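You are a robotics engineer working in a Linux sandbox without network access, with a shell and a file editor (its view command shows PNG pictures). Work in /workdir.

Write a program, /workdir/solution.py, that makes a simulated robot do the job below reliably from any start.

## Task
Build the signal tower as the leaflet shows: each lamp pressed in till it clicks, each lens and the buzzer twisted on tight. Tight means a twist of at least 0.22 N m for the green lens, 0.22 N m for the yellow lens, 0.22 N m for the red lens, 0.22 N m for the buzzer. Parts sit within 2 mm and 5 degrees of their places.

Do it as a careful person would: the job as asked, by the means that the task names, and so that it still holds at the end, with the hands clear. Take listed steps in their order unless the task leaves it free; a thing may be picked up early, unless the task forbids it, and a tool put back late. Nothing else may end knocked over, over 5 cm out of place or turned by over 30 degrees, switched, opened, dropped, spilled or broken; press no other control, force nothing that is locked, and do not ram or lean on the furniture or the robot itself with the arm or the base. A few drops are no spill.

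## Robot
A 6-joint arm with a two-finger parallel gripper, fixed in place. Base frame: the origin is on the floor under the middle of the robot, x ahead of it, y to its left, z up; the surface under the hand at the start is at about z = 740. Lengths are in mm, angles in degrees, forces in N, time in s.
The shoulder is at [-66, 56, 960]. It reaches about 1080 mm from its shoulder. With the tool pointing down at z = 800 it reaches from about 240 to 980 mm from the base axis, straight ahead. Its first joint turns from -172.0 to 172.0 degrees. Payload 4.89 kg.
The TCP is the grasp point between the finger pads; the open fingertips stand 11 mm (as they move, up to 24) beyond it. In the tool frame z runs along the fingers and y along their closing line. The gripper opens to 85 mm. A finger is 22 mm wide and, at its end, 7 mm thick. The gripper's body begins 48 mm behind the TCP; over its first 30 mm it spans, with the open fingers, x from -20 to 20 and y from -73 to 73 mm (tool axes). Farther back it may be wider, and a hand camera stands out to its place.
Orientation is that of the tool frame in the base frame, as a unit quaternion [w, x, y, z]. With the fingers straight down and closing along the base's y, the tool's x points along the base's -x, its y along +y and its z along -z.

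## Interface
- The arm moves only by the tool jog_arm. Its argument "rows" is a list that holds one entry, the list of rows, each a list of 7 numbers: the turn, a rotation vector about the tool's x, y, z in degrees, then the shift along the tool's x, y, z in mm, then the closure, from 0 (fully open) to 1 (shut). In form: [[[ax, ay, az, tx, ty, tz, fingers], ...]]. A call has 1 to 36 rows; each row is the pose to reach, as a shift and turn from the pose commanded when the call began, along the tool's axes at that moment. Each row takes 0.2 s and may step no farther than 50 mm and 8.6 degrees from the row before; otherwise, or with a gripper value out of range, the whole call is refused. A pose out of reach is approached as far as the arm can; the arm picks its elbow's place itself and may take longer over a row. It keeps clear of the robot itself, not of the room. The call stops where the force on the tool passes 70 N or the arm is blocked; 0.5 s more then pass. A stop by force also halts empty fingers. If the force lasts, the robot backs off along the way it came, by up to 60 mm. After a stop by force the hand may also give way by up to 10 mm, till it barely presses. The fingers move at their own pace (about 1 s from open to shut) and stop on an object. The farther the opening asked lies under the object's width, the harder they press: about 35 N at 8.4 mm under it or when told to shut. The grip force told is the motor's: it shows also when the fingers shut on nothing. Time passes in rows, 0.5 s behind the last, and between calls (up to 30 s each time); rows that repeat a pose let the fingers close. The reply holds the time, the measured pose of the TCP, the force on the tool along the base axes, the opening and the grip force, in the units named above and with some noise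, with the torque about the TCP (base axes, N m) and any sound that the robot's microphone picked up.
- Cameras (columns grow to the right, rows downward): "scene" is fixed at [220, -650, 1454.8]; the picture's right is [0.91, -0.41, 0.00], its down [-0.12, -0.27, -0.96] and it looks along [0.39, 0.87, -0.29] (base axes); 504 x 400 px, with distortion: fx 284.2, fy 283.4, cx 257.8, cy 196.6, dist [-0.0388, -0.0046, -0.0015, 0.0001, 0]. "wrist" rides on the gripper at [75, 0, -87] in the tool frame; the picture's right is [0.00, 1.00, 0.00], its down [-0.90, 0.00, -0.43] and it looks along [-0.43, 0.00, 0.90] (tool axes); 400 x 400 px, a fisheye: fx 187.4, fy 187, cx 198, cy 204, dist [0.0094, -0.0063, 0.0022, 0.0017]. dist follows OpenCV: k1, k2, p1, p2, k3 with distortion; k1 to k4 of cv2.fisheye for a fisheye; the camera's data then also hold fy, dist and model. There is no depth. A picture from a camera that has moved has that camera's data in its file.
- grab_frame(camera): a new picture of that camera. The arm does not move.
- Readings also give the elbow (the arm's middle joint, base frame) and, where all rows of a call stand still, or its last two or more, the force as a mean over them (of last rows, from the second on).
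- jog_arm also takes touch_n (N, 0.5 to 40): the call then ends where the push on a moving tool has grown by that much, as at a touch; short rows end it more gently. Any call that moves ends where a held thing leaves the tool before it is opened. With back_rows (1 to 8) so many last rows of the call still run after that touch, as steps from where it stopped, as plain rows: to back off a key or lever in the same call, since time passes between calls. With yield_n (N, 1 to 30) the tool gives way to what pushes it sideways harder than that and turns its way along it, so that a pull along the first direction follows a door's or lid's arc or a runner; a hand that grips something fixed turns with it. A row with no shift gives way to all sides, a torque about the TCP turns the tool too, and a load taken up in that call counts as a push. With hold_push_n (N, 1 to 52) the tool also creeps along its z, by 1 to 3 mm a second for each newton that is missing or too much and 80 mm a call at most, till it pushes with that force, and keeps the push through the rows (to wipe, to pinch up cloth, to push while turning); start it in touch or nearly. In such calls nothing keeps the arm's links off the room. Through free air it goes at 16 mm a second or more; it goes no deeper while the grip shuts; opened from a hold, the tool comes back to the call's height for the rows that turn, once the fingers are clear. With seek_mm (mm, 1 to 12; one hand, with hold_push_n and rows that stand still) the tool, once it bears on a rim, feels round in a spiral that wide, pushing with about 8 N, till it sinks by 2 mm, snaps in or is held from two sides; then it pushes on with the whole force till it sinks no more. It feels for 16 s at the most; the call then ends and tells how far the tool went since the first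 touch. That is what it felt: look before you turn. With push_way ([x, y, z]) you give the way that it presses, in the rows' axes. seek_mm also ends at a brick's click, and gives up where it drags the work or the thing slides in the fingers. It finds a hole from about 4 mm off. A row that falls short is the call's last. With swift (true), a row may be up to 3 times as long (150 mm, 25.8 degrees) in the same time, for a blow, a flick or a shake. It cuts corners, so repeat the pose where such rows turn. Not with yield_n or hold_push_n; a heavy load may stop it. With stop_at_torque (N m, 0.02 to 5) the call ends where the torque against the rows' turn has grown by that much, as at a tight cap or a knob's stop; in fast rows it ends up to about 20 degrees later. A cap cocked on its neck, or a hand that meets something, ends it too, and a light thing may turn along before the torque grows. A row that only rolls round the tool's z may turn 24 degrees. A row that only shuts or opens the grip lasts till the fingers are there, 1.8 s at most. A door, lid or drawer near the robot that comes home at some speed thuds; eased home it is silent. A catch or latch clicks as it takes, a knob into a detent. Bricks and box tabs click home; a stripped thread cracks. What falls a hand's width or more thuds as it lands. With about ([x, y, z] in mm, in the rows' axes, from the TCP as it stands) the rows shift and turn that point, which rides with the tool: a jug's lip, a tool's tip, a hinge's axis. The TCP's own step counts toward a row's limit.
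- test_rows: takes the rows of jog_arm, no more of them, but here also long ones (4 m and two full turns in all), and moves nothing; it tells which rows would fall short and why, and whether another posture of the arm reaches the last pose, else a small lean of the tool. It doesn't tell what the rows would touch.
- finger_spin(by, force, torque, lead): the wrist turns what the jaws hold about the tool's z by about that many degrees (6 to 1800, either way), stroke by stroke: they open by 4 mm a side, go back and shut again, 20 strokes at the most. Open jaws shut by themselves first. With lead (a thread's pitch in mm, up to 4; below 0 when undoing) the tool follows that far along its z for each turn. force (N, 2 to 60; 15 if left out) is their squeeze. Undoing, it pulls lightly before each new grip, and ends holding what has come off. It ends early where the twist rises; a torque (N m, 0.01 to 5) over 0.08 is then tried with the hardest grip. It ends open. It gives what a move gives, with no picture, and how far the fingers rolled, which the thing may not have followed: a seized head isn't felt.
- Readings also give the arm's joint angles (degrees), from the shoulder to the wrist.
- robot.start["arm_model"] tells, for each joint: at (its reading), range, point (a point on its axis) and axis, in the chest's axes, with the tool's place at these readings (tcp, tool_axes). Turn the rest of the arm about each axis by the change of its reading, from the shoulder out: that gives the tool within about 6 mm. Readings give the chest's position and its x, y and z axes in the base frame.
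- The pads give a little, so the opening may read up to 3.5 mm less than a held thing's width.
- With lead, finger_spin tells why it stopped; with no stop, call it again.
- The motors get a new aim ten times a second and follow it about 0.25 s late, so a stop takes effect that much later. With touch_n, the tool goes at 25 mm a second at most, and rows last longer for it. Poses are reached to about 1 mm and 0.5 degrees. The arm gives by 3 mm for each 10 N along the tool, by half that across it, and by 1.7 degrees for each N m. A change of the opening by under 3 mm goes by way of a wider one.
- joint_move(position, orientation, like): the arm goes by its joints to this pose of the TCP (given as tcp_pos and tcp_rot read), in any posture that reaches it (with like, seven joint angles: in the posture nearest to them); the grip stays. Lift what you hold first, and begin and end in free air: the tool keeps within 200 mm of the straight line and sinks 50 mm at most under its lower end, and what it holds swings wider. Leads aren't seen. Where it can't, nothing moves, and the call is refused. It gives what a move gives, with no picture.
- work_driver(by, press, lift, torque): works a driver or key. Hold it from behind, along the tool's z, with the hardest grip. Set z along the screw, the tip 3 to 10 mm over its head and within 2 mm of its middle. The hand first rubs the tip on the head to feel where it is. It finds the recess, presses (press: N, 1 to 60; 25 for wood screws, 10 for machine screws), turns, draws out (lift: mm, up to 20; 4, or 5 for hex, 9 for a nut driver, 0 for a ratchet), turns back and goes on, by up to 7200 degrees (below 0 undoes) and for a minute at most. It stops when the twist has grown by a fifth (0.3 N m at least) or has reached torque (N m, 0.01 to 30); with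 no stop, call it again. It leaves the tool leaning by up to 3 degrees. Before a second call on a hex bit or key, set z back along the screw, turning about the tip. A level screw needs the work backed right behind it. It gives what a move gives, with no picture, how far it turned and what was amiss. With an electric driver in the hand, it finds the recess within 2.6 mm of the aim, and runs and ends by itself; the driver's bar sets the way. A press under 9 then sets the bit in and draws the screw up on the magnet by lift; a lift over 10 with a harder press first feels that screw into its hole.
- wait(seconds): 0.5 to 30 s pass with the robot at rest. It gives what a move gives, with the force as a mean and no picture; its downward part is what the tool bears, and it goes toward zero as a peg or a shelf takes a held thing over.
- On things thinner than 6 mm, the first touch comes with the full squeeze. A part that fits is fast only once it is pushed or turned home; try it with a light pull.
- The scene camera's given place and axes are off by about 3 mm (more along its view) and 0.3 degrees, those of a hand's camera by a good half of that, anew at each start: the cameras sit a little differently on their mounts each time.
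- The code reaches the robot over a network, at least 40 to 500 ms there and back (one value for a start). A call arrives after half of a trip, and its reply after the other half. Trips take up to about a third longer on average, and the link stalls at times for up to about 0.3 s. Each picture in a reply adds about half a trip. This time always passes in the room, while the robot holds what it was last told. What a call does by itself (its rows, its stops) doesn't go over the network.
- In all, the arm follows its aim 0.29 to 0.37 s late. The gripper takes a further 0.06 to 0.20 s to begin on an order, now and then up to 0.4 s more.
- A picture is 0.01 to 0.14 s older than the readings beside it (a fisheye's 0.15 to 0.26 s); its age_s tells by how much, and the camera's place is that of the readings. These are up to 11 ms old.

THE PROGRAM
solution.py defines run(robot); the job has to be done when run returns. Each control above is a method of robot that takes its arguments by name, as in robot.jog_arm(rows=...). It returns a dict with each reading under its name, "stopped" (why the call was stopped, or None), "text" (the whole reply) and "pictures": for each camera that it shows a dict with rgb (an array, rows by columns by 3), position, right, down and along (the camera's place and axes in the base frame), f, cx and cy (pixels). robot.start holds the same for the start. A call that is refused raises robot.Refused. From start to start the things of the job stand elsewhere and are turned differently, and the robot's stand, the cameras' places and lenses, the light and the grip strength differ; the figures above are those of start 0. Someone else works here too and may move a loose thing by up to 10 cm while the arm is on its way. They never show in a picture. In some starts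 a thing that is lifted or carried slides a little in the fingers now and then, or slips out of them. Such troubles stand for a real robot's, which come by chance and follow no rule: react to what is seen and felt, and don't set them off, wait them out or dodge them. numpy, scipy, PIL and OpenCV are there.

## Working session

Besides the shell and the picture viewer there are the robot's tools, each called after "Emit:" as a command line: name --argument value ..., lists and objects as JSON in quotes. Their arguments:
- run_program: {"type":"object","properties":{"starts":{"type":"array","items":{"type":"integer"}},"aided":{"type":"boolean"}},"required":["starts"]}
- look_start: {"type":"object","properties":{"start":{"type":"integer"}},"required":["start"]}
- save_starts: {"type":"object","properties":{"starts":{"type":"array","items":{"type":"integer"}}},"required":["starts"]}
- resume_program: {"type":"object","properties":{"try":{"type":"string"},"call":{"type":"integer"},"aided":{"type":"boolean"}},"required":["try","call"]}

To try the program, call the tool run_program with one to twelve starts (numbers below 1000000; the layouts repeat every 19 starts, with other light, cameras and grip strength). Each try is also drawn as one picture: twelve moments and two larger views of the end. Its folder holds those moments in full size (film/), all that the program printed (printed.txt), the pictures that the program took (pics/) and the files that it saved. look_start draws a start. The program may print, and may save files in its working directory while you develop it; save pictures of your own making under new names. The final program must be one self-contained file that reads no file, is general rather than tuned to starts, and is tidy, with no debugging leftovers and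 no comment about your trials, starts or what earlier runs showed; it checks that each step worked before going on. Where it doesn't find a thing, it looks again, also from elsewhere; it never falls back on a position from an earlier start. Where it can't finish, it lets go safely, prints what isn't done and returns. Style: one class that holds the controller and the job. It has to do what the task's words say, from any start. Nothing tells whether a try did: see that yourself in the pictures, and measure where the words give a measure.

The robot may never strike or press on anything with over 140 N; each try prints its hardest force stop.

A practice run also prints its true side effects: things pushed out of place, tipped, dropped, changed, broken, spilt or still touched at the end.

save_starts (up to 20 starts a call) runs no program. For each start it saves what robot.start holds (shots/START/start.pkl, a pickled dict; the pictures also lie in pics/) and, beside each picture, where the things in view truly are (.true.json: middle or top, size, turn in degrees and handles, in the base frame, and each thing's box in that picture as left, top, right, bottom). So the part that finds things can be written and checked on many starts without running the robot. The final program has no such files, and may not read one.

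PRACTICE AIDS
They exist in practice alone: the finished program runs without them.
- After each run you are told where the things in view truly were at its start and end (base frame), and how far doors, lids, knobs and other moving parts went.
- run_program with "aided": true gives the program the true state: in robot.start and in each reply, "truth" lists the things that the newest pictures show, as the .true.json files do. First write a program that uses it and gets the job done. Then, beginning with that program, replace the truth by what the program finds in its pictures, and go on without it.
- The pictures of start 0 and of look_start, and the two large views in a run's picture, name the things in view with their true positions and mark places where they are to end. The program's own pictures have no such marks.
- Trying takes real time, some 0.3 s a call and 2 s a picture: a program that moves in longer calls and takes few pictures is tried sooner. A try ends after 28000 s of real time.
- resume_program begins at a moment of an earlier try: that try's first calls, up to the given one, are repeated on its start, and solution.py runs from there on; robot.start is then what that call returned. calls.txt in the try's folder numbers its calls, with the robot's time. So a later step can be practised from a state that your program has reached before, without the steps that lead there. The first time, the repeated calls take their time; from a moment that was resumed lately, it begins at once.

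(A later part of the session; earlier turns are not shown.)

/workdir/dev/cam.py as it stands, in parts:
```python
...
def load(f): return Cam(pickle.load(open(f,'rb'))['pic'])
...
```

```bash
cd /workdir; cat dev/e9.py; ls runs/014_start2; cat runs/014_start2/printed.txt | head -80; cat runs/014_start2/log.txt 2>/dev/null | tail -70
```

```text
def run(robot):
    j=DevJob(robot); j.opening=0; axes=j.axes.copy()
    lamp=robot.start['gripper_width']<30
    home=np.array([627.9,384.9,857.]) if lamp else np.array([627.9,385.1,859.7])
    def pr(t): print(t,(j.position-home).round(1),np.round(j.reply.get('mean force',j.reply['contact_force']),1),j.reply.get('heard'),(j.reply['stopped'] or '')[15:150 if t=='seek' else 30])
    for off in ([3,2.2,1.6] if lamp else [5,3.5,2.5,1.8]):
        j.settle(home+[0,off,14],axes); pr('above'); j.move(j.position-18*UP,step=1.5,touch_n=8); pr('down'); j.rest(); pr('rest')
        if off in (3,3.5):
            j.rest(5,hold_push_n=12,seek_mm=4); pr('seek'); print([l for l in j.reply['text'].split('\n') if ':' not in l or len(l)>80])
        for i in range(12):
            if j.position[2]>home[2]+3: break
            j.move(j.position+3*UP); print(round(j.push),end=' ')
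        j.move(at_height(j.position,home[2]+14)); j.look(False); t=j.truth['green lamp' if lamp else 'green lens']; print((t['centre']-j.position).round(1),t['tilt'])
calls.txt
film
film.png
log.txt
pics
printed.txt
solution.py
x_005.pkl
x_017.pkl
x_028.pkl
x_038.pkl
above [-0.2  5.2 13.6] [-0.1  0.3 -0.4] None 
down [-0.1  5.2  5. ] [-0.3 -0.1  1.8] None 11: the force o
rest [-0.2  5.2  5. ] [-0.1 -0.2  0.2] None 
[  0.1  -0.4 -15.1] 0
above [-0.2  3.2 14. ] [ 0.2  0.2 -0.6] None 
down [0.2 4.  5. ] [0.3 0.5 0.8] None 10: the force o
rest [-0.3  3.5  5. ] [ 0.  -0.1 -0.1] None 
seek [ 0.3  0.2 -0.3] [-0.3 -1.7  7. ] None 5: it sank and bears again, or is held from two sides; the commanded pose is now the measured one
['stopped in row 5: it sank and bears again, or is held from two sides; the commanded pose is now the measured one']
-2 0 [ -0.3  -0.7 -14.2] 0
above [-0.8  2.1 13.8] [ 0.   0.  -0.2] None 
down [ 0.1  0.  -0.5] [ 0.6 -0.6  0.9] None 13: the force o
rest [ 0.1  0.1 -0.5] [ 0.2 -0.   0.2] None 
-2 -1 [  0.1   0.2 -14.8] 0
above [ 1.2  1.7 14.4] [-0.2  0.1 -0.5] None 
down [0.6 1.  0.8] [-0.5 -1.8 -0.7] None 13: the force o
rest [0.7 1.4 2.6] [-0.  -0.5  0.2] None 
-1 [ -0.6  -0.6 -14.3] 0
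0 t177 __init__ [628.1, 385.7, 871.8] y54.4 l0.4 F [0.1, 0.0, -0.4] M -0.01 w 50.0 42.7 
1 t179 settle [627.7, 390.3, 873.3] y54.4 l0.4 F [-0.1, 0.3, -0.4] M 0.01 w 50.0 42.7 
2 t182  [627.8, 390.3, 864.7] y54.4 l0.6 F [-0.3, -0.1, 1.8] M -0.05 w 50.0 43.3 {'stopped': "stopped in row 11: the force on the tool changed by as much as was asked; the commanded pose now lies on the row's line, as far along as the tool got"}
3 t183  [627.7, 390.3, 864.7] y54.4 l0.6 F [-0.1, -0.2, 0.2] M 0.01 w 50.0 42.4 
4 t185  [627.9, 390.4, 874.1] y54.4 l0.4 F [-0.0, 0.1, -0.2] M 0.0 w 50.0 42.7 
5 PIC  
6 t187 settle [628.1, 389.0, 874.0] y54.4 l0.4 F [-0.1, -0.2, -0.5] M -0.01 w 50.0 42.3 
7 t188 settle [628.1, 389.1, 874.0] y54.4 l0.4 F [0.0, -0.1, -0.7] M 0.0 w 50.0 43.0 
8 t190 settle [628.1, 389.1, 874.0] y54.4 l0.4 F [0.2, 0.1, -0.5] M 0.03 w 50.0 42.9 
9 t191 settle [627.6, 388.2, 872.7] y54.4 l0.4 F [0.0, -0.2, -0.4] M -0.03 w 50.0 42.4 
10 t193 settle [627.7, 388.3, 873.7] y54.4 l0.4 F [0.2, 0.2, -0.6] M 0.0 w 50.0 42.5 
11 t195  [628.1, 389.1, 864.7] y54.4 l0.6 F [0.3, 0.5, 0.8] M 0.0 w 50.0 42.8 {'stopped': "stopped in row 10: the force on the tool changed by as much as was asked; the commanded pose now lies on the row's line, as far along as the tool got"}
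12 t197  [627.6, 388.6, 864.7] y54.4 l0.6 F [0.0, -0.1, -0.1] M -0.02 w 50.0 42.6 
13 t202  [628.2, 385.3, 859.4] y54.6 l0.4 F [-0.3, -1.7, 7.0] M 0.02 w 50.0 41.9 {'stopped': 'stopped in row 5: it sank and bears again, or is held from two sides; the commanded pose is now the measured one', 'the tool went since the first touch': [0.4, -3.3, -5.1]}
14 t203  [628.1, 385.4, 862.4] y54.6 l0.5 F [0.3, 0.4, -1.5] M 0.01 w 50.0 43.0 
15 t205  [628.3, 385.4, 865.1] y54.6 l0.4 F [0.0, -0.1, -0.4] M 0.0 w 50.0 42.6 
16 t206  [629.3, 385.7, 873.2] y54.6 l0.5 F [0.0, -0.2, -0.3] M 0.03 w 50.0 42.6 
17 PIC  
18 t208 settle [627.0, 387.5, 874.2] y54.6 l0.5 F [0.1, 0.2, -0.5] M 0.0 w 50.0 42.5 
19 t210 settle [627.1, 387.5, 874.2] y54.6 l0.4 F [-0.4, 0.1, -0.5] M 0.01 w 50.0 42.3 
20 t211 settle [628.4, 387.7, 873.6] y54.6 l0.4 F [-0.2, 0.3, -0.7] M 0.0 w 50.0 42.3 
21 t213 settle [628.4, 387.7, 873.7] y54.6 l0.4 F [-0.2, -0.1, -0.4] M -0.01 w 50.0 42.1 
22 t214 settle [627.1, 387.2, 873.5] y54.6 l0.5 F [0.0, 0.0, -0.2] M -0.02 w 50.0 42.0 
23 t218  [628.0, 385.1, 859.2] y54.6 l0.7 F [0.6, -0.6, 0.9] M 0.01 w 50.0 42.3 {'stopped': "stopped in row 13: the force on the tool changed by as much as was asked; the commanded pose now lies on the row's line, as far along as the tool got"}
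24 t219  [628.0, 385.2, 859.2] y54.5 l0.7 F [0.2, -0.0, 0.2] M -0.03 w 50.0 42.2 
25 t220  [628.2, 385.5, 862.4] y54.6 l0.7 F [0.1, 0.4, -1.5] M -0.02 w 50.0 43.0 
26 t222  [628.2, 385.2, 865.5] y54.6 l0.7 F [-0.1, -0.1, -0.6] M -0.02 w 50.0 42.2 
27 t224  [626.9, 385.8, 873.8] y54.6 l0.7 F [-0.0, 0.2, -0.2] M 0.02 w 50.0 42.3 
28 PIC  
29 t226 settle [627.5, 386.7, 873.5] y54.6 l0.7 F [0.3, 0.2, -0.6] M 0.02 w 50.0 42.2 
30 t227 settle [627.5, 386.7, 873.6] y54.6 l0.7 F [0.2, 0.4, -0.4] M -0.01 w 50.0 43.0 
31 t229 settle [627.6, 386.7, 873.6] y54.6 l0.7 F [-0.2, 0.0, -0.7] M 0.01 w 50.0 42.6 
32 t230 settle [628.7, 386.1, 873.2] y54.6 l0.7 F [-0.1, -0.1, -0.5] M -0.03 w 50.0 42.2 
33 t232 settle [629.1, 386.8, 874.1] y54.6 l0.7 F [-0.2, 0.1, -0.5] M 0.03 w 50.0 42.6 
34 t235  [628.5, 386.1, 860.5] y54.6 l1.1 F [-0.5, -1.8, -0.7] M 0.0 w 50.0 41.9 {'stopped': "stopped in row 13: the force on the tool changed by as much as was asked; the commanded pose now lies on the row's line, as far along as the tool got"}
35 t236  [628.6, 386.5, 862.3] y54.6 l1.1 F [-0.0, -0.5, 0.2] M -0.01 w 50.0 42.4 
36 t238  [628.9, 386.5, 864.8] y54.6 l1.1 F [0.1, 0.2, -0.7] M -0.01 w 50.0 42.3 
37 t240  [628.6, 386.6, 874.3] y54.6 l1.1 F [-0.1, -0.1, -0.4] M -0.01 w 50.0 41.9 
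38 PIC  
```

```bash
cd /workdir; cat dev/e7.py dev/e8.py; cat dev/t3.py dev/t1.py dev/t2.py dev/sheet.py
```

```text
def run(robot):
    a=Arm(robot); s=robot.start['pictures']['scene']
    h=s['along']*[1,1,0]; h/=np.linalg.norm(h); y=np.degrees(np.arctan2(h[1],h[0]))
    p=s['position']+h*330+[0,0,-190]
    for n,yy,g in [('a',y+90,0),('b',y,0),('c',y,.3),('d',y,.6)]:
        a.move(p,down(yy),g=g,hold=4); a.snap(n,'scene')

def run(robot):
    j=DevJob(robot)
    def go(q):
        q=np.array(q,float); p,a=j.pose_at(q)
        try:
            j.read(robot.joint_move(position=p.tolist(),like=q.tolist(),orientation=np.roll(Rotation.from_matrix(a).as_quat(),1).tolist())); print('ok',q,j.reply['joint angles'],j.position,j.reply['stopped']); return True
        except robot.Refused as e: print('no',q,p.round(),str(e)[:160])
    if robot.start['joint angles'][1]<-40:
        for q in [[78,-61,0,84,23,90,52],[78,-70,0,60,0,90,78],[78,-45,0,50,5,90,78],[78,-20,0,50,30,90,50],[78,0,0,60,60,90,30],[78,0,0,90,90,90,0],[40,0,0,90,90,90,0],[0,0,0,90,90,90,0],[-40,0,0,90,90,90,0],[-80,0,0,90,90,90,0]]: go(q)
        return
import sys,pickle,glob
from sol import *
from sheet import sheet
def V(f,hide=True):
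    d=pickle.load(open(f,'rb')); p=np.array(d['r']['tcp_pos']); R=Rotation.from_quat(np.roll(d['r']['tcp_rot'],-1)).as_matrix()
    v=make_view(d['pic'],R@d.get('shift',np.zeros(3)),hidden=[p+b@R.T for b in gripper_blocks(d['r']['gripper_width'])] if hide else []); v.truth={t['name']:t for t in d['truth']}; v.R=R; v.p=p; v.d=d
    return v
def outline(v,parts):
    im=np.ascontiguousarray(v.d['pic']['rgb'][:,:,::-1]); im=cv2.resize(im,None,fx=2,fy=2,interpolation=cv2.INTER_CUBIC)
    for p in parts:
        for _,pr in SHAPES[p.kind]:
            cv2.polylines(im,[cv2.convexHull(((project(v,circles(p,pr))*2+.5)*16).astype(np.int32))],True,(255,0,255),1,cv2.LINE_AA,4)
    return im
def files(run,who=''):
    return [f for f in sorted(glob.glob(f'../runs/{run}/x_*.pkl')) if who in pickle.load(open(f,'rb'))['who']]
import sys,pickle,time,glob
from p1_vision import *
from base import quat2R
from sheet import sheet
def V(f):
    d=pickle.load(open(f,'rb')); p=np.array(d['r']['tcp_pos']); R=quat2R(d['r']['tcp_rot'])
    v=make_view(d['pic'],hidden=[p+b@R.T for b in gripper_blocks(d['r']['gripper_width'])]); v.truth={t['name']:np.array(t['centre']) for t in d['truth']}; v.R=R
    return v
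def cls(v):
    im=v.colours@np.array([[0,255,0],[0,255,255],[0,0,255],[0,0,0.]])+v.table[...,None]*[255,150,100]+np.clip(1-v.colours.sum(2)-v.table,0,1)[...,None]*255
    return np.clip(im*(.6+.4*v.valid[...,None])+60*(1-v.valid[...,None]),0,255).astype(np.uint8)
if __name__=='__main__':
  ims=[]
  for s in (34,19,20,22):
    vs=[V(f'../runs/008_start{s}/x_survey{i}.pkl') for i in (0,1)]; T={**vs[0].truth,**vs[1].truth}
    t=time.time(); f=find_parts(STEPS+('base',),vs,table_grid(vs[0].position,560,3),[]); print(s,round(time.time()-t,1))
    for n,p in f.items():
        out=[n,round(p.match,2),p.axis[2],(p.middle-T.get(n,0))[:2].round(1)]
        if n!='base':
            v=V(f'../runs/008_start{s}/x_top_{n.replace(" ","_")}.pkl'); q=fit(p,[v],[o for o in f.values() if o is not p]); out+=[round(q.match,2),(q.middle-T[n])[:2].round(1)]
        print('  ',*out)
    ims+=[cls(vs[0])[:300],cls(V(f'../runs/008_start{s}/x_top_green_lens.pkl'))[:300]]
  sheet(ims,4,'../view/a.png')
  for y in (0,90,-90):
    v=V(f'../runs/004_start2/x_top{y}_150.pkl'); q=fit(on_table('base',[626,386]),[v],[]); print(q.middle.round(2),q.match)
from t1 import *
def show(part,v,others=(),sc=None):
    pa=cut_patch(v,part,others); dr,o=paint(v,part,pa.pixels,pa.seen,pa.behind); px=pa.pixels.astype(int)
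    lo,hi=px.min(0),px.max(0)+1; C=np.array([[0,255,0],[0,255,255],[0,0,255],[255,80,80.]])
    ims=[np.clip(v.rgb[lo[1]:hi[1],lo[0]:hi[0],::-1],0,255)]
    for x in (pa.seen,dr):
        im=np.full_like(ims[0],60); im[px[:,1]-lo[1],px[:,0]-lo[0]]=np.clip(x@C,0,255); ims.append(im)
    return np.hstack([cv2.resize(i.astype(np.uint8),(180,180),interpolation=cv2.INTER_NEAREST) for i in ims])
if __name__=='__main__':
  ims=[]
  for s,f,n in [(34,'top_yellow_lamp','yellow lamp'),(19,'survey0','red lens'),(19,'survey1','red lens'),(34,'survey1','yellow lens')]:
    v=V(f'../runs/008_start{s}/x_{f}.pkl'); p=fit(on_table(n,v.truth[n]),[v],[]); ims.append(show(p,v)); print(p.match)
    u=project(v,p.middle).round().astype(int)
    if 'lamp' in n: print(v.rgb[u[1],u[0]+3:u[0]+12].round().tolist())
    if f=='survey1': print(v.rgb[u[1],u[0]-14:u[0]+14:2].round().tolist())
  sheet(ims,2,'../view/a.png')
import sys,pickle,cv2,numpy as np,glob
def sheet(ims,cols,out,scale=1):
    ims=[cv2.resize(i,None,fx=scale,fy=scale,interpolation=cv2.INTER_CUBIC) if scale!=1 else i for i in ims]
    h=max(i.shape[0] for i in ims);w=max(i.shape[1] for i in ims)
    ims=[cv2.copyMakeBorder(i,0,h-i.shape[0],0,w-i.shape[1],cv2.BORDER_CONSTANT) for i in ims]
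    while len(ims)%cols: ims.append(ims[0]*0)
    cv2.imwrite(out,np.vstack([np.hstack(ims[i:i+cols]) for i in range(0,len(ims),cols)]))
if __name__=='__main__':
    out,cols,scale,crop=sys.argv[1],int(sys.argv[2]),float(sys.argv[3]),sys.argv[4]
    ims=[]
    for f in sys.argv[5:]:
        im=pickle.load(open(f,'rb'))['pic']['rgb'][:,:,::-1] if f.endswith('pkl') else cv2.imread(f)
        if crop!='-':
            v=list(map(float,crop.split(',')));x0,y0,x1,y1=map(int,v[:4]); im=im[y0:y1,x0:x1]
            if len(v)>4: im=(255*(im/255.)**v[4]).astype(np.uint8)
        ims.append(np.ascontiguousarray(im))
    sheet(ims,cols,out,scale)
```

```bash
cd /workdir; grep -n "twist_on" runs/010_start2/log.txt | cut -c1-170 | head -50; echo; cat runs/007_start2/printed.txt | head -90 | cut -c1-160
```

```text
105:77 t174 travel<twist_on [625.9, 385.6, 913.8] y53.9 l0.4 F [0.2, 0.2, -0.3] M -0.02 w 50.1 42.5 
106:78 PIC twist_on HELD green lens true-est [-0.6  0.2 -0. ] tilt 0 est 0.2
107:79 t177 twist_on [628.1, 385.7, 871.9] y54.4 l0.4 F [0.0, -0.0, -0.8] M 0.02 w 50.1 42.5 
108:80 t179 settle<twist_on [628.2, 385.8, 870.6] y54.4 l0.4 F [-0.1, -0.2, -0.8] M 0.0 w 50.1 42.6 
109:81 t180 settle<twist_on [628.2, 385.8, 870.7] y54.4 l0.4 F [-0.1, 0.0, -0.5] M 0.02 w 50.1 42.3 
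110:82 t182 settle<twist_on [627.5, 386.2, 870.6] y54.4 l0.4 F [-0.1, 0.1, -0.8] M 0.06 w 50.1 43.0 
111:83 t183 settle<twist_on [627.5, 384.7, 871.3] y54.4 l0.4 F [0.0, -0.2, -0.6] M 0.0 w 50.1 42.6 
112:84 t185 settle<twist_on [628.1, 385.4, 871.2] y54.4 l0.4 F [-0.2, 0.3, -0.6] M 0.0 w 50.1 42.6 
113:85 t188 twist_on [627.9, 385.2, 859.7] y54.4 l0.4 F [0.1, -1.0, 0.7] M -0.03 w 50.1 42.5 {'stopped': "stopped in row 10: the force on the tool changed by as much as w
114:86 t189 twist_on [627.9, 385.2, 859.7] y54.4 l0.4 F [1.6, -2.4, 4.9] M -0.02 w 50.1 42.9 
115:87 t192 twist_on [627.9, 385.2, 859.6] y44.6 l0.4 F [3.0, -0.6, 7.7] M 0.02 w 50.1 42.3 
116:88 t194 twist_on [627.9, 385.1, 859.5] y34.4 l0.4 F [1.2, -2.6, 6.1] M 0.02 w 50.1 42.2 
117:89 t196 twist_on [627.9, 385.1, 859.4] y24.7 l0.3 F [1.2, -2.5, 6.0] M 0.15 w 50.1 42.9 
118:90 t202 twist_on [627.9, 385.1, 859.3] y16.9 l0.4 F [1.1, -2.2, 3.9] M 0.17 w 50.1 43.0 
119:91 t207 twist_on [627.9, 385.1, 859.2] y8.9 l0.4 F [1.5, -2.8, 5.9] M 0.21 w 50.1 42.6 
120:92 t208 twist_on [627.9, 385.1, 859.2] y8.9 l0.4 F [1.2, -0.2, 1.0] M 0.04 w 50.1 42.1 {'stopped': 'stopped in row 3: the torque grew by the amount asked; the command
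121:93 t209 twist_on [627.9, 385.0, 859.2] y7.5 l0.5 F [-0.5, 0.6, -0.4] M -0.17 w 50.1 42.1 {'stopped': 'stopped in row 3: the torque grew by the amount asked; the comma
122:94 t211 twist_on [628.0, 385.0, 859.2] y6.0 l0.5 F [-0.4, 0.5, -0.2] M -0.19 w 49.6 42.8 {'stopped': 'stopped in row 4: the torque grew by the amount asked; the comma
123:95 t212 twist_on [628.6, 385.1, 859.3] y3.8 l0.5 F [0.8, 0.7, 0.3] M -0.21 w 49.9 41.6 {'stopped': 'stopped in row 4: the torque grew by the amount asked; the command
124:96 t214 twist_on [629.4, 385.0, 859.0] y1.3 l0.4 F [1.2, 0.7, -0.1] M -0.21 w 49.9 41.3 {'stopped': 'stopped in row 4: the torque grew by the amount asked; the comman
125:97 t215 twist_on [628.5, 385.0, 859.2] y-0.8 l0.5 F [-1.2, -0.5, 0.3] M -0.18 w 49.9 41.2 {'stopped': 'stopped in row 4: the torque grew by the amount asked; the comm
126:98 t217 twist_on [629.6, 385.0, 859.2] y-2.6 l0.4 F [3.5, 0.4, 1.0] M -0.18 w 49.9 41.6 {'stopped': 'stopped in row 4: the torque grew by the amount asked; the comman
127:99 t218 twist_on [628.9, 385.0, 859.3] y-4.6 l0.4 F [-1.5, -0.5, 0.3] M -0.23 w 49.8 41.7 {'stopped': 'stopped in row 4: the torque grew by the amount asked; the comm
128:100 t219 twist_on [629.1, 385.0, 859.2] y-6.9 l0.4 F [0.0, 0.1, -1.1] M -0.18 w 49.8 42.1 {'stopped': 'stopped in row 4: the torque grew by the amount asked; the comm
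129:101 t221 twist_on [629.2, 385.0, 859.2] y-8.3 l0.4 F [0.1, 0.6, 0.9] M -0.18 w 49.9 42.6 {'stopped': 'stopped in row 4: the torque grew by the amount asked; the comma
130:102 t222 twist_on [629.2, 384.9, 859.2] y-10.2 l0.2 F [0.1, -0.2, 0.7] M -0.21 w 49.9 42.4 {'stopped': 'stopped in row 4: the torque grew by the amount asked; the com

t0 [627.8, 384.4, 862.2] yaw 75.8 [ 0.2 -0. ] F [-2.25, -0.73, 8.56] M [-0.02, 0.07, 0.04] w 50.2 cz 862.2 
   TRUTH [([628.0, 385.0, 845.0], 157.0, 0, [816.0, 874.0])]
t1 [627.8, 384.4, 862.1] yaw 71.8 [ 0.2 -0. ] F [-2.19, -0.82, 8.67] M [-0.05, 0.05, 0.04] w 50.2 cz 862.2 
   TRUTH [([628.0, 385.0, 845.0], 153.0, 0, [816.0, 874.0])]
t2 [627.7, 384.4, 862.1] yaw 68.0 [ 0.2 -0. ] F [-4.18, 0.55, 8.77] M [-0.03, 0.06, 0.03] w 50.2 cz 862.2 
   TRUTH [([628.0, 385.0, 845.0], 149.0, 0, [816.0, 874.0])]
t3 [627.7, 384.4, 862.0] yaw 63.8 [ 0.2 -0. ] F [-4.26, 0.59, 8.65] M [-0.06, 0.04, 0.04] w 50.2 cz 862.2 
   TRUTH [([628.0, 385.0, 845.0], 145.0, 0, [815.0, 874.0])]
t4 [627.6, 384.4, 862.0] yaw 60.0 [ 0.2 -0.1] F [-4.12, 0.71, 9.04] M [-0.03, 0.04, 0.06] w 50.2 cz 862.2 
   TRUTH [([628.0, 385.0, 844.0], 141.0, 0, [815.0, 873.0])]
t5 [627.5, 384.5, 862.0] yaw 55.9 [ 0.2 -0.1] F [-4.36, 0.57, 8.71] M [-0.06, 0.06, 0.08] w 50.2 cz 862.2 
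   TRUTH [([628.0, 385.0, 844.0], 137.0, 0, [815.0, 873.0])]
t6 [627.5, 384.5, 861.9] yaw 52.0 [ 0.2 -0.2] F [-4.33, 0.93, 9.0] M [-0.04, 0.07, 0.12] w 50.2 cz 862.2 
   TRUTH [([628.0, 385.0, 844.0], 133.0, 0, [815.0, 873.0])]
t7 [627.4, 384.5, 861.9] yaw 48.3 [ 0.2 -0.2] F [-4.11, 0.69, 8.6] M [-0.03, 0.07, 0.14] w 50.2 cz 862.2 
   TRUTH [([628.0, 385.0, 844.0], 130.0, 0, [815.0, 873.0])]
t8 [627.3, 384.5, 861.9] yaw 44.4 [ 0.2 -0.3] F [-4.01, 0.97, 6.68] M [-0.01, 0.02, 0.19] w 50.2 cz 862.2 
   TRUTH [([628.0, 385.0, 844.0], 126.0, 0, [815.0, 873.0])]
t9 [627.3, 384.6, 861.8] yaw 40.4 [ 0.2 -0.3] F [-3.4, 1.31, 6.77] M [-0.04, 0.04, 0.22] w 50.2 cz 862.2 
   TRUTH [([628.0, 385.0, 844.0], 122.0, 0, [815.0, 873.0])]
t10 [627.3, 384.7, 861.7] yaw 36.5 [ 0.2 -0.3] F [-3.78, 1.24, 6.84] M [-0.05, 0.04, 0.18] w 50.2 cz 862.2 
   TRUTH [([628.0, 385.0, 844.0], 118.0, 0, [815.0, 873.0])]
t11 [627.7, 384.9, 861.7] yaw 33.4 [ 0.1 -0.4] F [-2.2, 1.58, 6.51] M [-0.02, 0.09, 0.7] w 50.2 cz 862.2 
   TRUTH [([628.0, 385.0, 844.0], 116.0, 0, [815.0, 873.0])]
t12 [627.6, 384.7, 861.3] yaw 29.2 [ 0.  -0.1] F [-2.4, 1.68, 5.96] M [0.08, 0.06, 0.77] w 50.2 cz 862.2 
   TRUTH [([628.0, 385.0, 844.0], 116.0, 0, [815.0, 873.0])]
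t13 [627.8, 384.8, 861.3] yaw 25.0 [-0.2 -0.3] F [-1.69, 1.49, 3.38] M [0.0, 0.04, 0.6] w 50.2 cz 862.2 
   TRUTH [([628.0, 385.0, 844.0], 116.0, 0, [815.0, 873.0])]
t14 [627.8, 384.8, 861.2] yaw 20.9 [-0.1 -0. ] F [-0.46, 0.04, 3.67] M [-0.05, 0.06, 0.6] w 49.5 cz 862.2 
   TRUTH [([628.0, 385.0, 844.0], 116.0, 0, [815.0, 873.0])]
t15 [627.9, 384.9, 861.0] yaw 17.1 [-0.2 -0.1] F [-2.32, 0.85, 3.78] M [-0.03, 0.05, 0.74] w 50.0 cz 862.2 
   TRUTH [([628.0, 385.0, 844.0], 116.0, 0, [815.0, 873.0])]
t16 [628.0, 384.9, 860.9] yaw 13.0 [-0.2  0.1] F [-1.72, 2.19, 3.82] M [0.05, 0.01, 0.66] w 50.0 cz 862.2 
   TRUTH [([628.0, 385.0, 844.0], 116.0, 0, [815.0, 873.0])]
t17 [627.7, 385.1, 860.4] yaw 9.5 [-0.1 -0.1] F [-1.38, 2.75, 3.49] M [0.08, 0.01, 0.79] w 49.6 cz 862.2 
   TRUTH [([628.0, 385.0, 844.0], 116.0, 0, [815.0, 873.0])]
t18 [627.5, 385.0, 860.2] yaw 5.3 [0.1 0.1] F [-1.82, 4.06, 3.59] M [0.18, -0.04, 0.68] w 49.9 cz 862.2 
   TRUTH [([628.0, 385.0, 844.0], 116.0, 0, [815.0, 873.0])]
t19 [628.6, 384.9, 860.1] yaw 0.9 [0. 0.] F [-0.68, 1.14, 3.8] M [-0.01, 0.05, 0.63] w 49.9 cz 862.2 
   TRUTH [([628.0, 385.0, 844.0], 116.0, 0, [815.0, 873.0])]
t20 [628.3, 384.9, 860.0] yaw -2.9 [ 0.2 -0. ] F [-1.1, 3.19, 3.43] M [0.1, 0.03, 0.63] w 49.6 cz 862.2 
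   TRUTH [([628.0, 385.0, 844.0], 116.0, 0, [815.0, 873.0])]
t21 [627.2, 385.0, 859.9] yaw -6.7 [-0.1  0.1] F [-2.32, 3.3, 2.39] M [0.05, -0.01, 0.82] w 50.0 cz 862.2 
   TRUTH [([628.0, 385.0, 844.0], 116.0, 0, [815.0, 873.0])]
```

```bash
cd /workdir; cat runs/011_start15/printed.txt | cut -c1-260; python3 - <<'E'
import pickle,glob,numpy as np
for f in sorted(glob.glob('shots/*/start.pkl'),key=lambda f:(int(f.split('/')[1])%19,int(f.split('/')[1]))):
    d=pickle.load(open(f,'rb')); n=int(f.split('/')[1]); print(n%19,n,np.round(d['joint angles']).astype(int).tolist(),np.round(d['tcp_pos']).astype(int).tolist())
print(d['arm_model'])
E
```

```text
no [ 78. -61.   0.  84.  23.  90.  52.] [ -96.  -88. 1285.] it found no way there; nothing moved
ok [ 78. -70.   0.  60.   0.  90.  78.] [78.0, -69.9, 0.0, 60.0, -0.1, 90.0, 78.0] [-139.  -292.  1270.5] None
no [ 78. -45.   0.  50.   5.  90.  78.] [-106. -135. 1409.] it found no way there; nothing moved
no [ 78. -20.   0.  50.  30.  90.  50.] [ -40.  175. 1457.] it found no way there; nothing moved
ok [78.  0.  0. 60. 60. 90. 30.] [77.9, 0.1, 0.0, 59.9, 59.8, 89.9, 30.0] [  21.   457.9 1339.3] None
ok [78.  0.  0. 90. 90. 90.  0.] [77.9, 0.0, 0.0, 89.9, 89.8, 89.8, -0.2] [  31.3  509.  1143. ] None
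ok [40.  0.  0. 90. 90. 90.  0.] [40.1, 0.1, 0.0, 89.9, 89.9, 90.0, 0.2] [ 350.2  419.7 1142.7] None
ok [ 0.  0.  0. 90. 90. 90.  0.] [0.1, 0.1, 0.0, 89.9, 89.9, 90.1, 0.3] [ 552.3  134.6 1143. ] None
ok [-40.   0.   0.  90.  90.  90.   0.] [-39.9, 0.0, 0.0, 89.9, 89.8, 90.0, 0.2] [ 523.2 -213.3 1143.5] None
ok [-80.   0.   0.  90.  90.  90.   0.] [-80.0, -0.1, 0.0, 90.1, 90.1, 89.9, -0.1] [ 277.3 -461.  1143.1] None
0 0 [66, 5, 0, 91, 96, 90, 66] [153, 535, 1099]
0 38 [62, -11, 0, 105, 93, 90, 62] [138, 423, 1112]
0 57 [77, -4, 0, 111, 106, 90, 77] [30, 462, 1033]
1 1 [80, 18, 0, 84, 102, 90, 80] [35, 629, 1042]
2 2 [8, 1, 0, 103, 103, 90, 8] [525, 197, 1053]
3 3 [90, 3, 0, 105, 107, 90, 90] [-71, 494, 1026]
3 41 [82, 11, 0, 89, 100, 90, 82] [8, 579, 1066]
3 60 [20, -5, 0, 110, 105, 90, 20] [430, 275, 1037]
4 4 [72, 9, 0, 93, 102, 90, 72] [102, 566, 1055]
5 5 [63, -3, 0, 111, 109, 90, 63] [147, 464, 1018]
6 6 [34, 7, 0, 92, 100, 90, 34] [433, 413, 1073]
7 7 [30, -6, 0, 104, 98, 90, 30] [372, 339, 1088]
8 8 [23, -2, 0, 107, 105, 90, 23] [436, 303, 1041]
8 46 [65, -5, 0, 112, 107, 90, 65] [126, 453, 1028]
9 9 [3, 1, 0, 104, 105, 90, 3] [536, 161, 1042]
10 10 [49, 14, 0, 82, 97, 90, 49] [348, 537, 1084]
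11 11 [35, -10, 0, 113, 103, 90, 35] [317, 345, 1048]
12 12 [15, 12, 0, 95, 107, 90, 15] [570, 272, 1019]
12 50 [89, 9, 0, 99, 107, 90, 89] [-63, 541, 1022]
12 69 [76, 9, 0, 93, 102, 90, 76] [60, 566, 1057]
13 13 [75, 8, 0, 92, 101, 90, 75] [74, 563, 1065]
14 14 [-28, -11, 0, 118, 107, 90, -28] [470, -66, 1020]
14 33 [10, 5, 0, 94, 99, 90, 10] [550, 224, 1083]
14 52 [-7, 0, 0, 104, 104, 90, -7] [556, 72, 1046]
14 71 [-22, 2, 0, 99, 101, 90, -22] [574, -66, 1066]
15 15 [78, -88, 0, 78, -10, 90, 78] [-151, -357, 1123]
15 34 [-110, 7, 0, 98, 105, 90, -110] [2, -547, 1038]
15 53 [79, -88, 0, 78, -10, 90, 79] [-145, -360, 1122]
15 72 [-50, -6, 0, 113, 107, 90, -50] [436, -246, 1024]
15 91 [-112, 9, 0, 94, 103, 90, -112] [-22, -560, 1048]
15 110 [-118, 43, 0, 52, 95, 90, -118] [-192, -752, 993]
15 129 [-93, 16, 0, 88, 103, 90, -93] [163, -602, 1038]
15 148 [-123, 47, 0, 26, 73, 90, -123] [-256, -732, 1122]
15 167 [-103, 11, 0, 87, 97, 90, -103] [61, -583, 1085]
16 16 [50, 8, 0, 90, 99, 90, 50] [307, 509, 1080]
17 17 [-8, 1, 0, 107, 108, 90, -8] [556, 67, 1021]
17 36 [-14, 1, 0, 105, 106, 90, -14] [560, 10, 1038]
17 55 [13, -8, 0, 114, 106, 90, 13] [441, 225, 1031]
18 18 [45, -8, 0, 105, 96, 90, 45] [271, 397, 1095]
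{'at': [44.7, -8.19, 0.0, 104.61, 96.43, 90.0, 44.7], 'range': [[-170.0, 170.0], [-95.0, 112.0], [0.0, 0.0], [2.0, 164.0], [-66.0, 273.0], [-170.0, 170.0], [-175.0, 175.0]], 'point': [[60.0, 0.0, 0.0], [-37.1, 98.1, 0.0], [-37.1, 98.1, 0.0], [12.1, -37.6, 420.7], [288.9, 236.4, 376.8], [199.6, 326.7, 376.8], [270.7, 397.0, 276.8]], 'axis': [[0.0, 0.0, 1.0], [-0.7034, 0.7108, 0.0], [0.0, 0.0, 0.0], [-0.7034, 0.7108, 0.0], [0.7034, -0.7108, 0.0], [-0.7108, -0.7034, -0.0001], [0.0001, 0.0001, -1.0]], 'slides': [False, False, False, False, False, False, False], 'tcp': [270.7, 397.1, 134.7], 'tool_axes': [[-1.0, -0.0001, -0.0001], [-0.0001, 1.0, 0.0001], [0.0001, 0.0001, -1.0]]}
```

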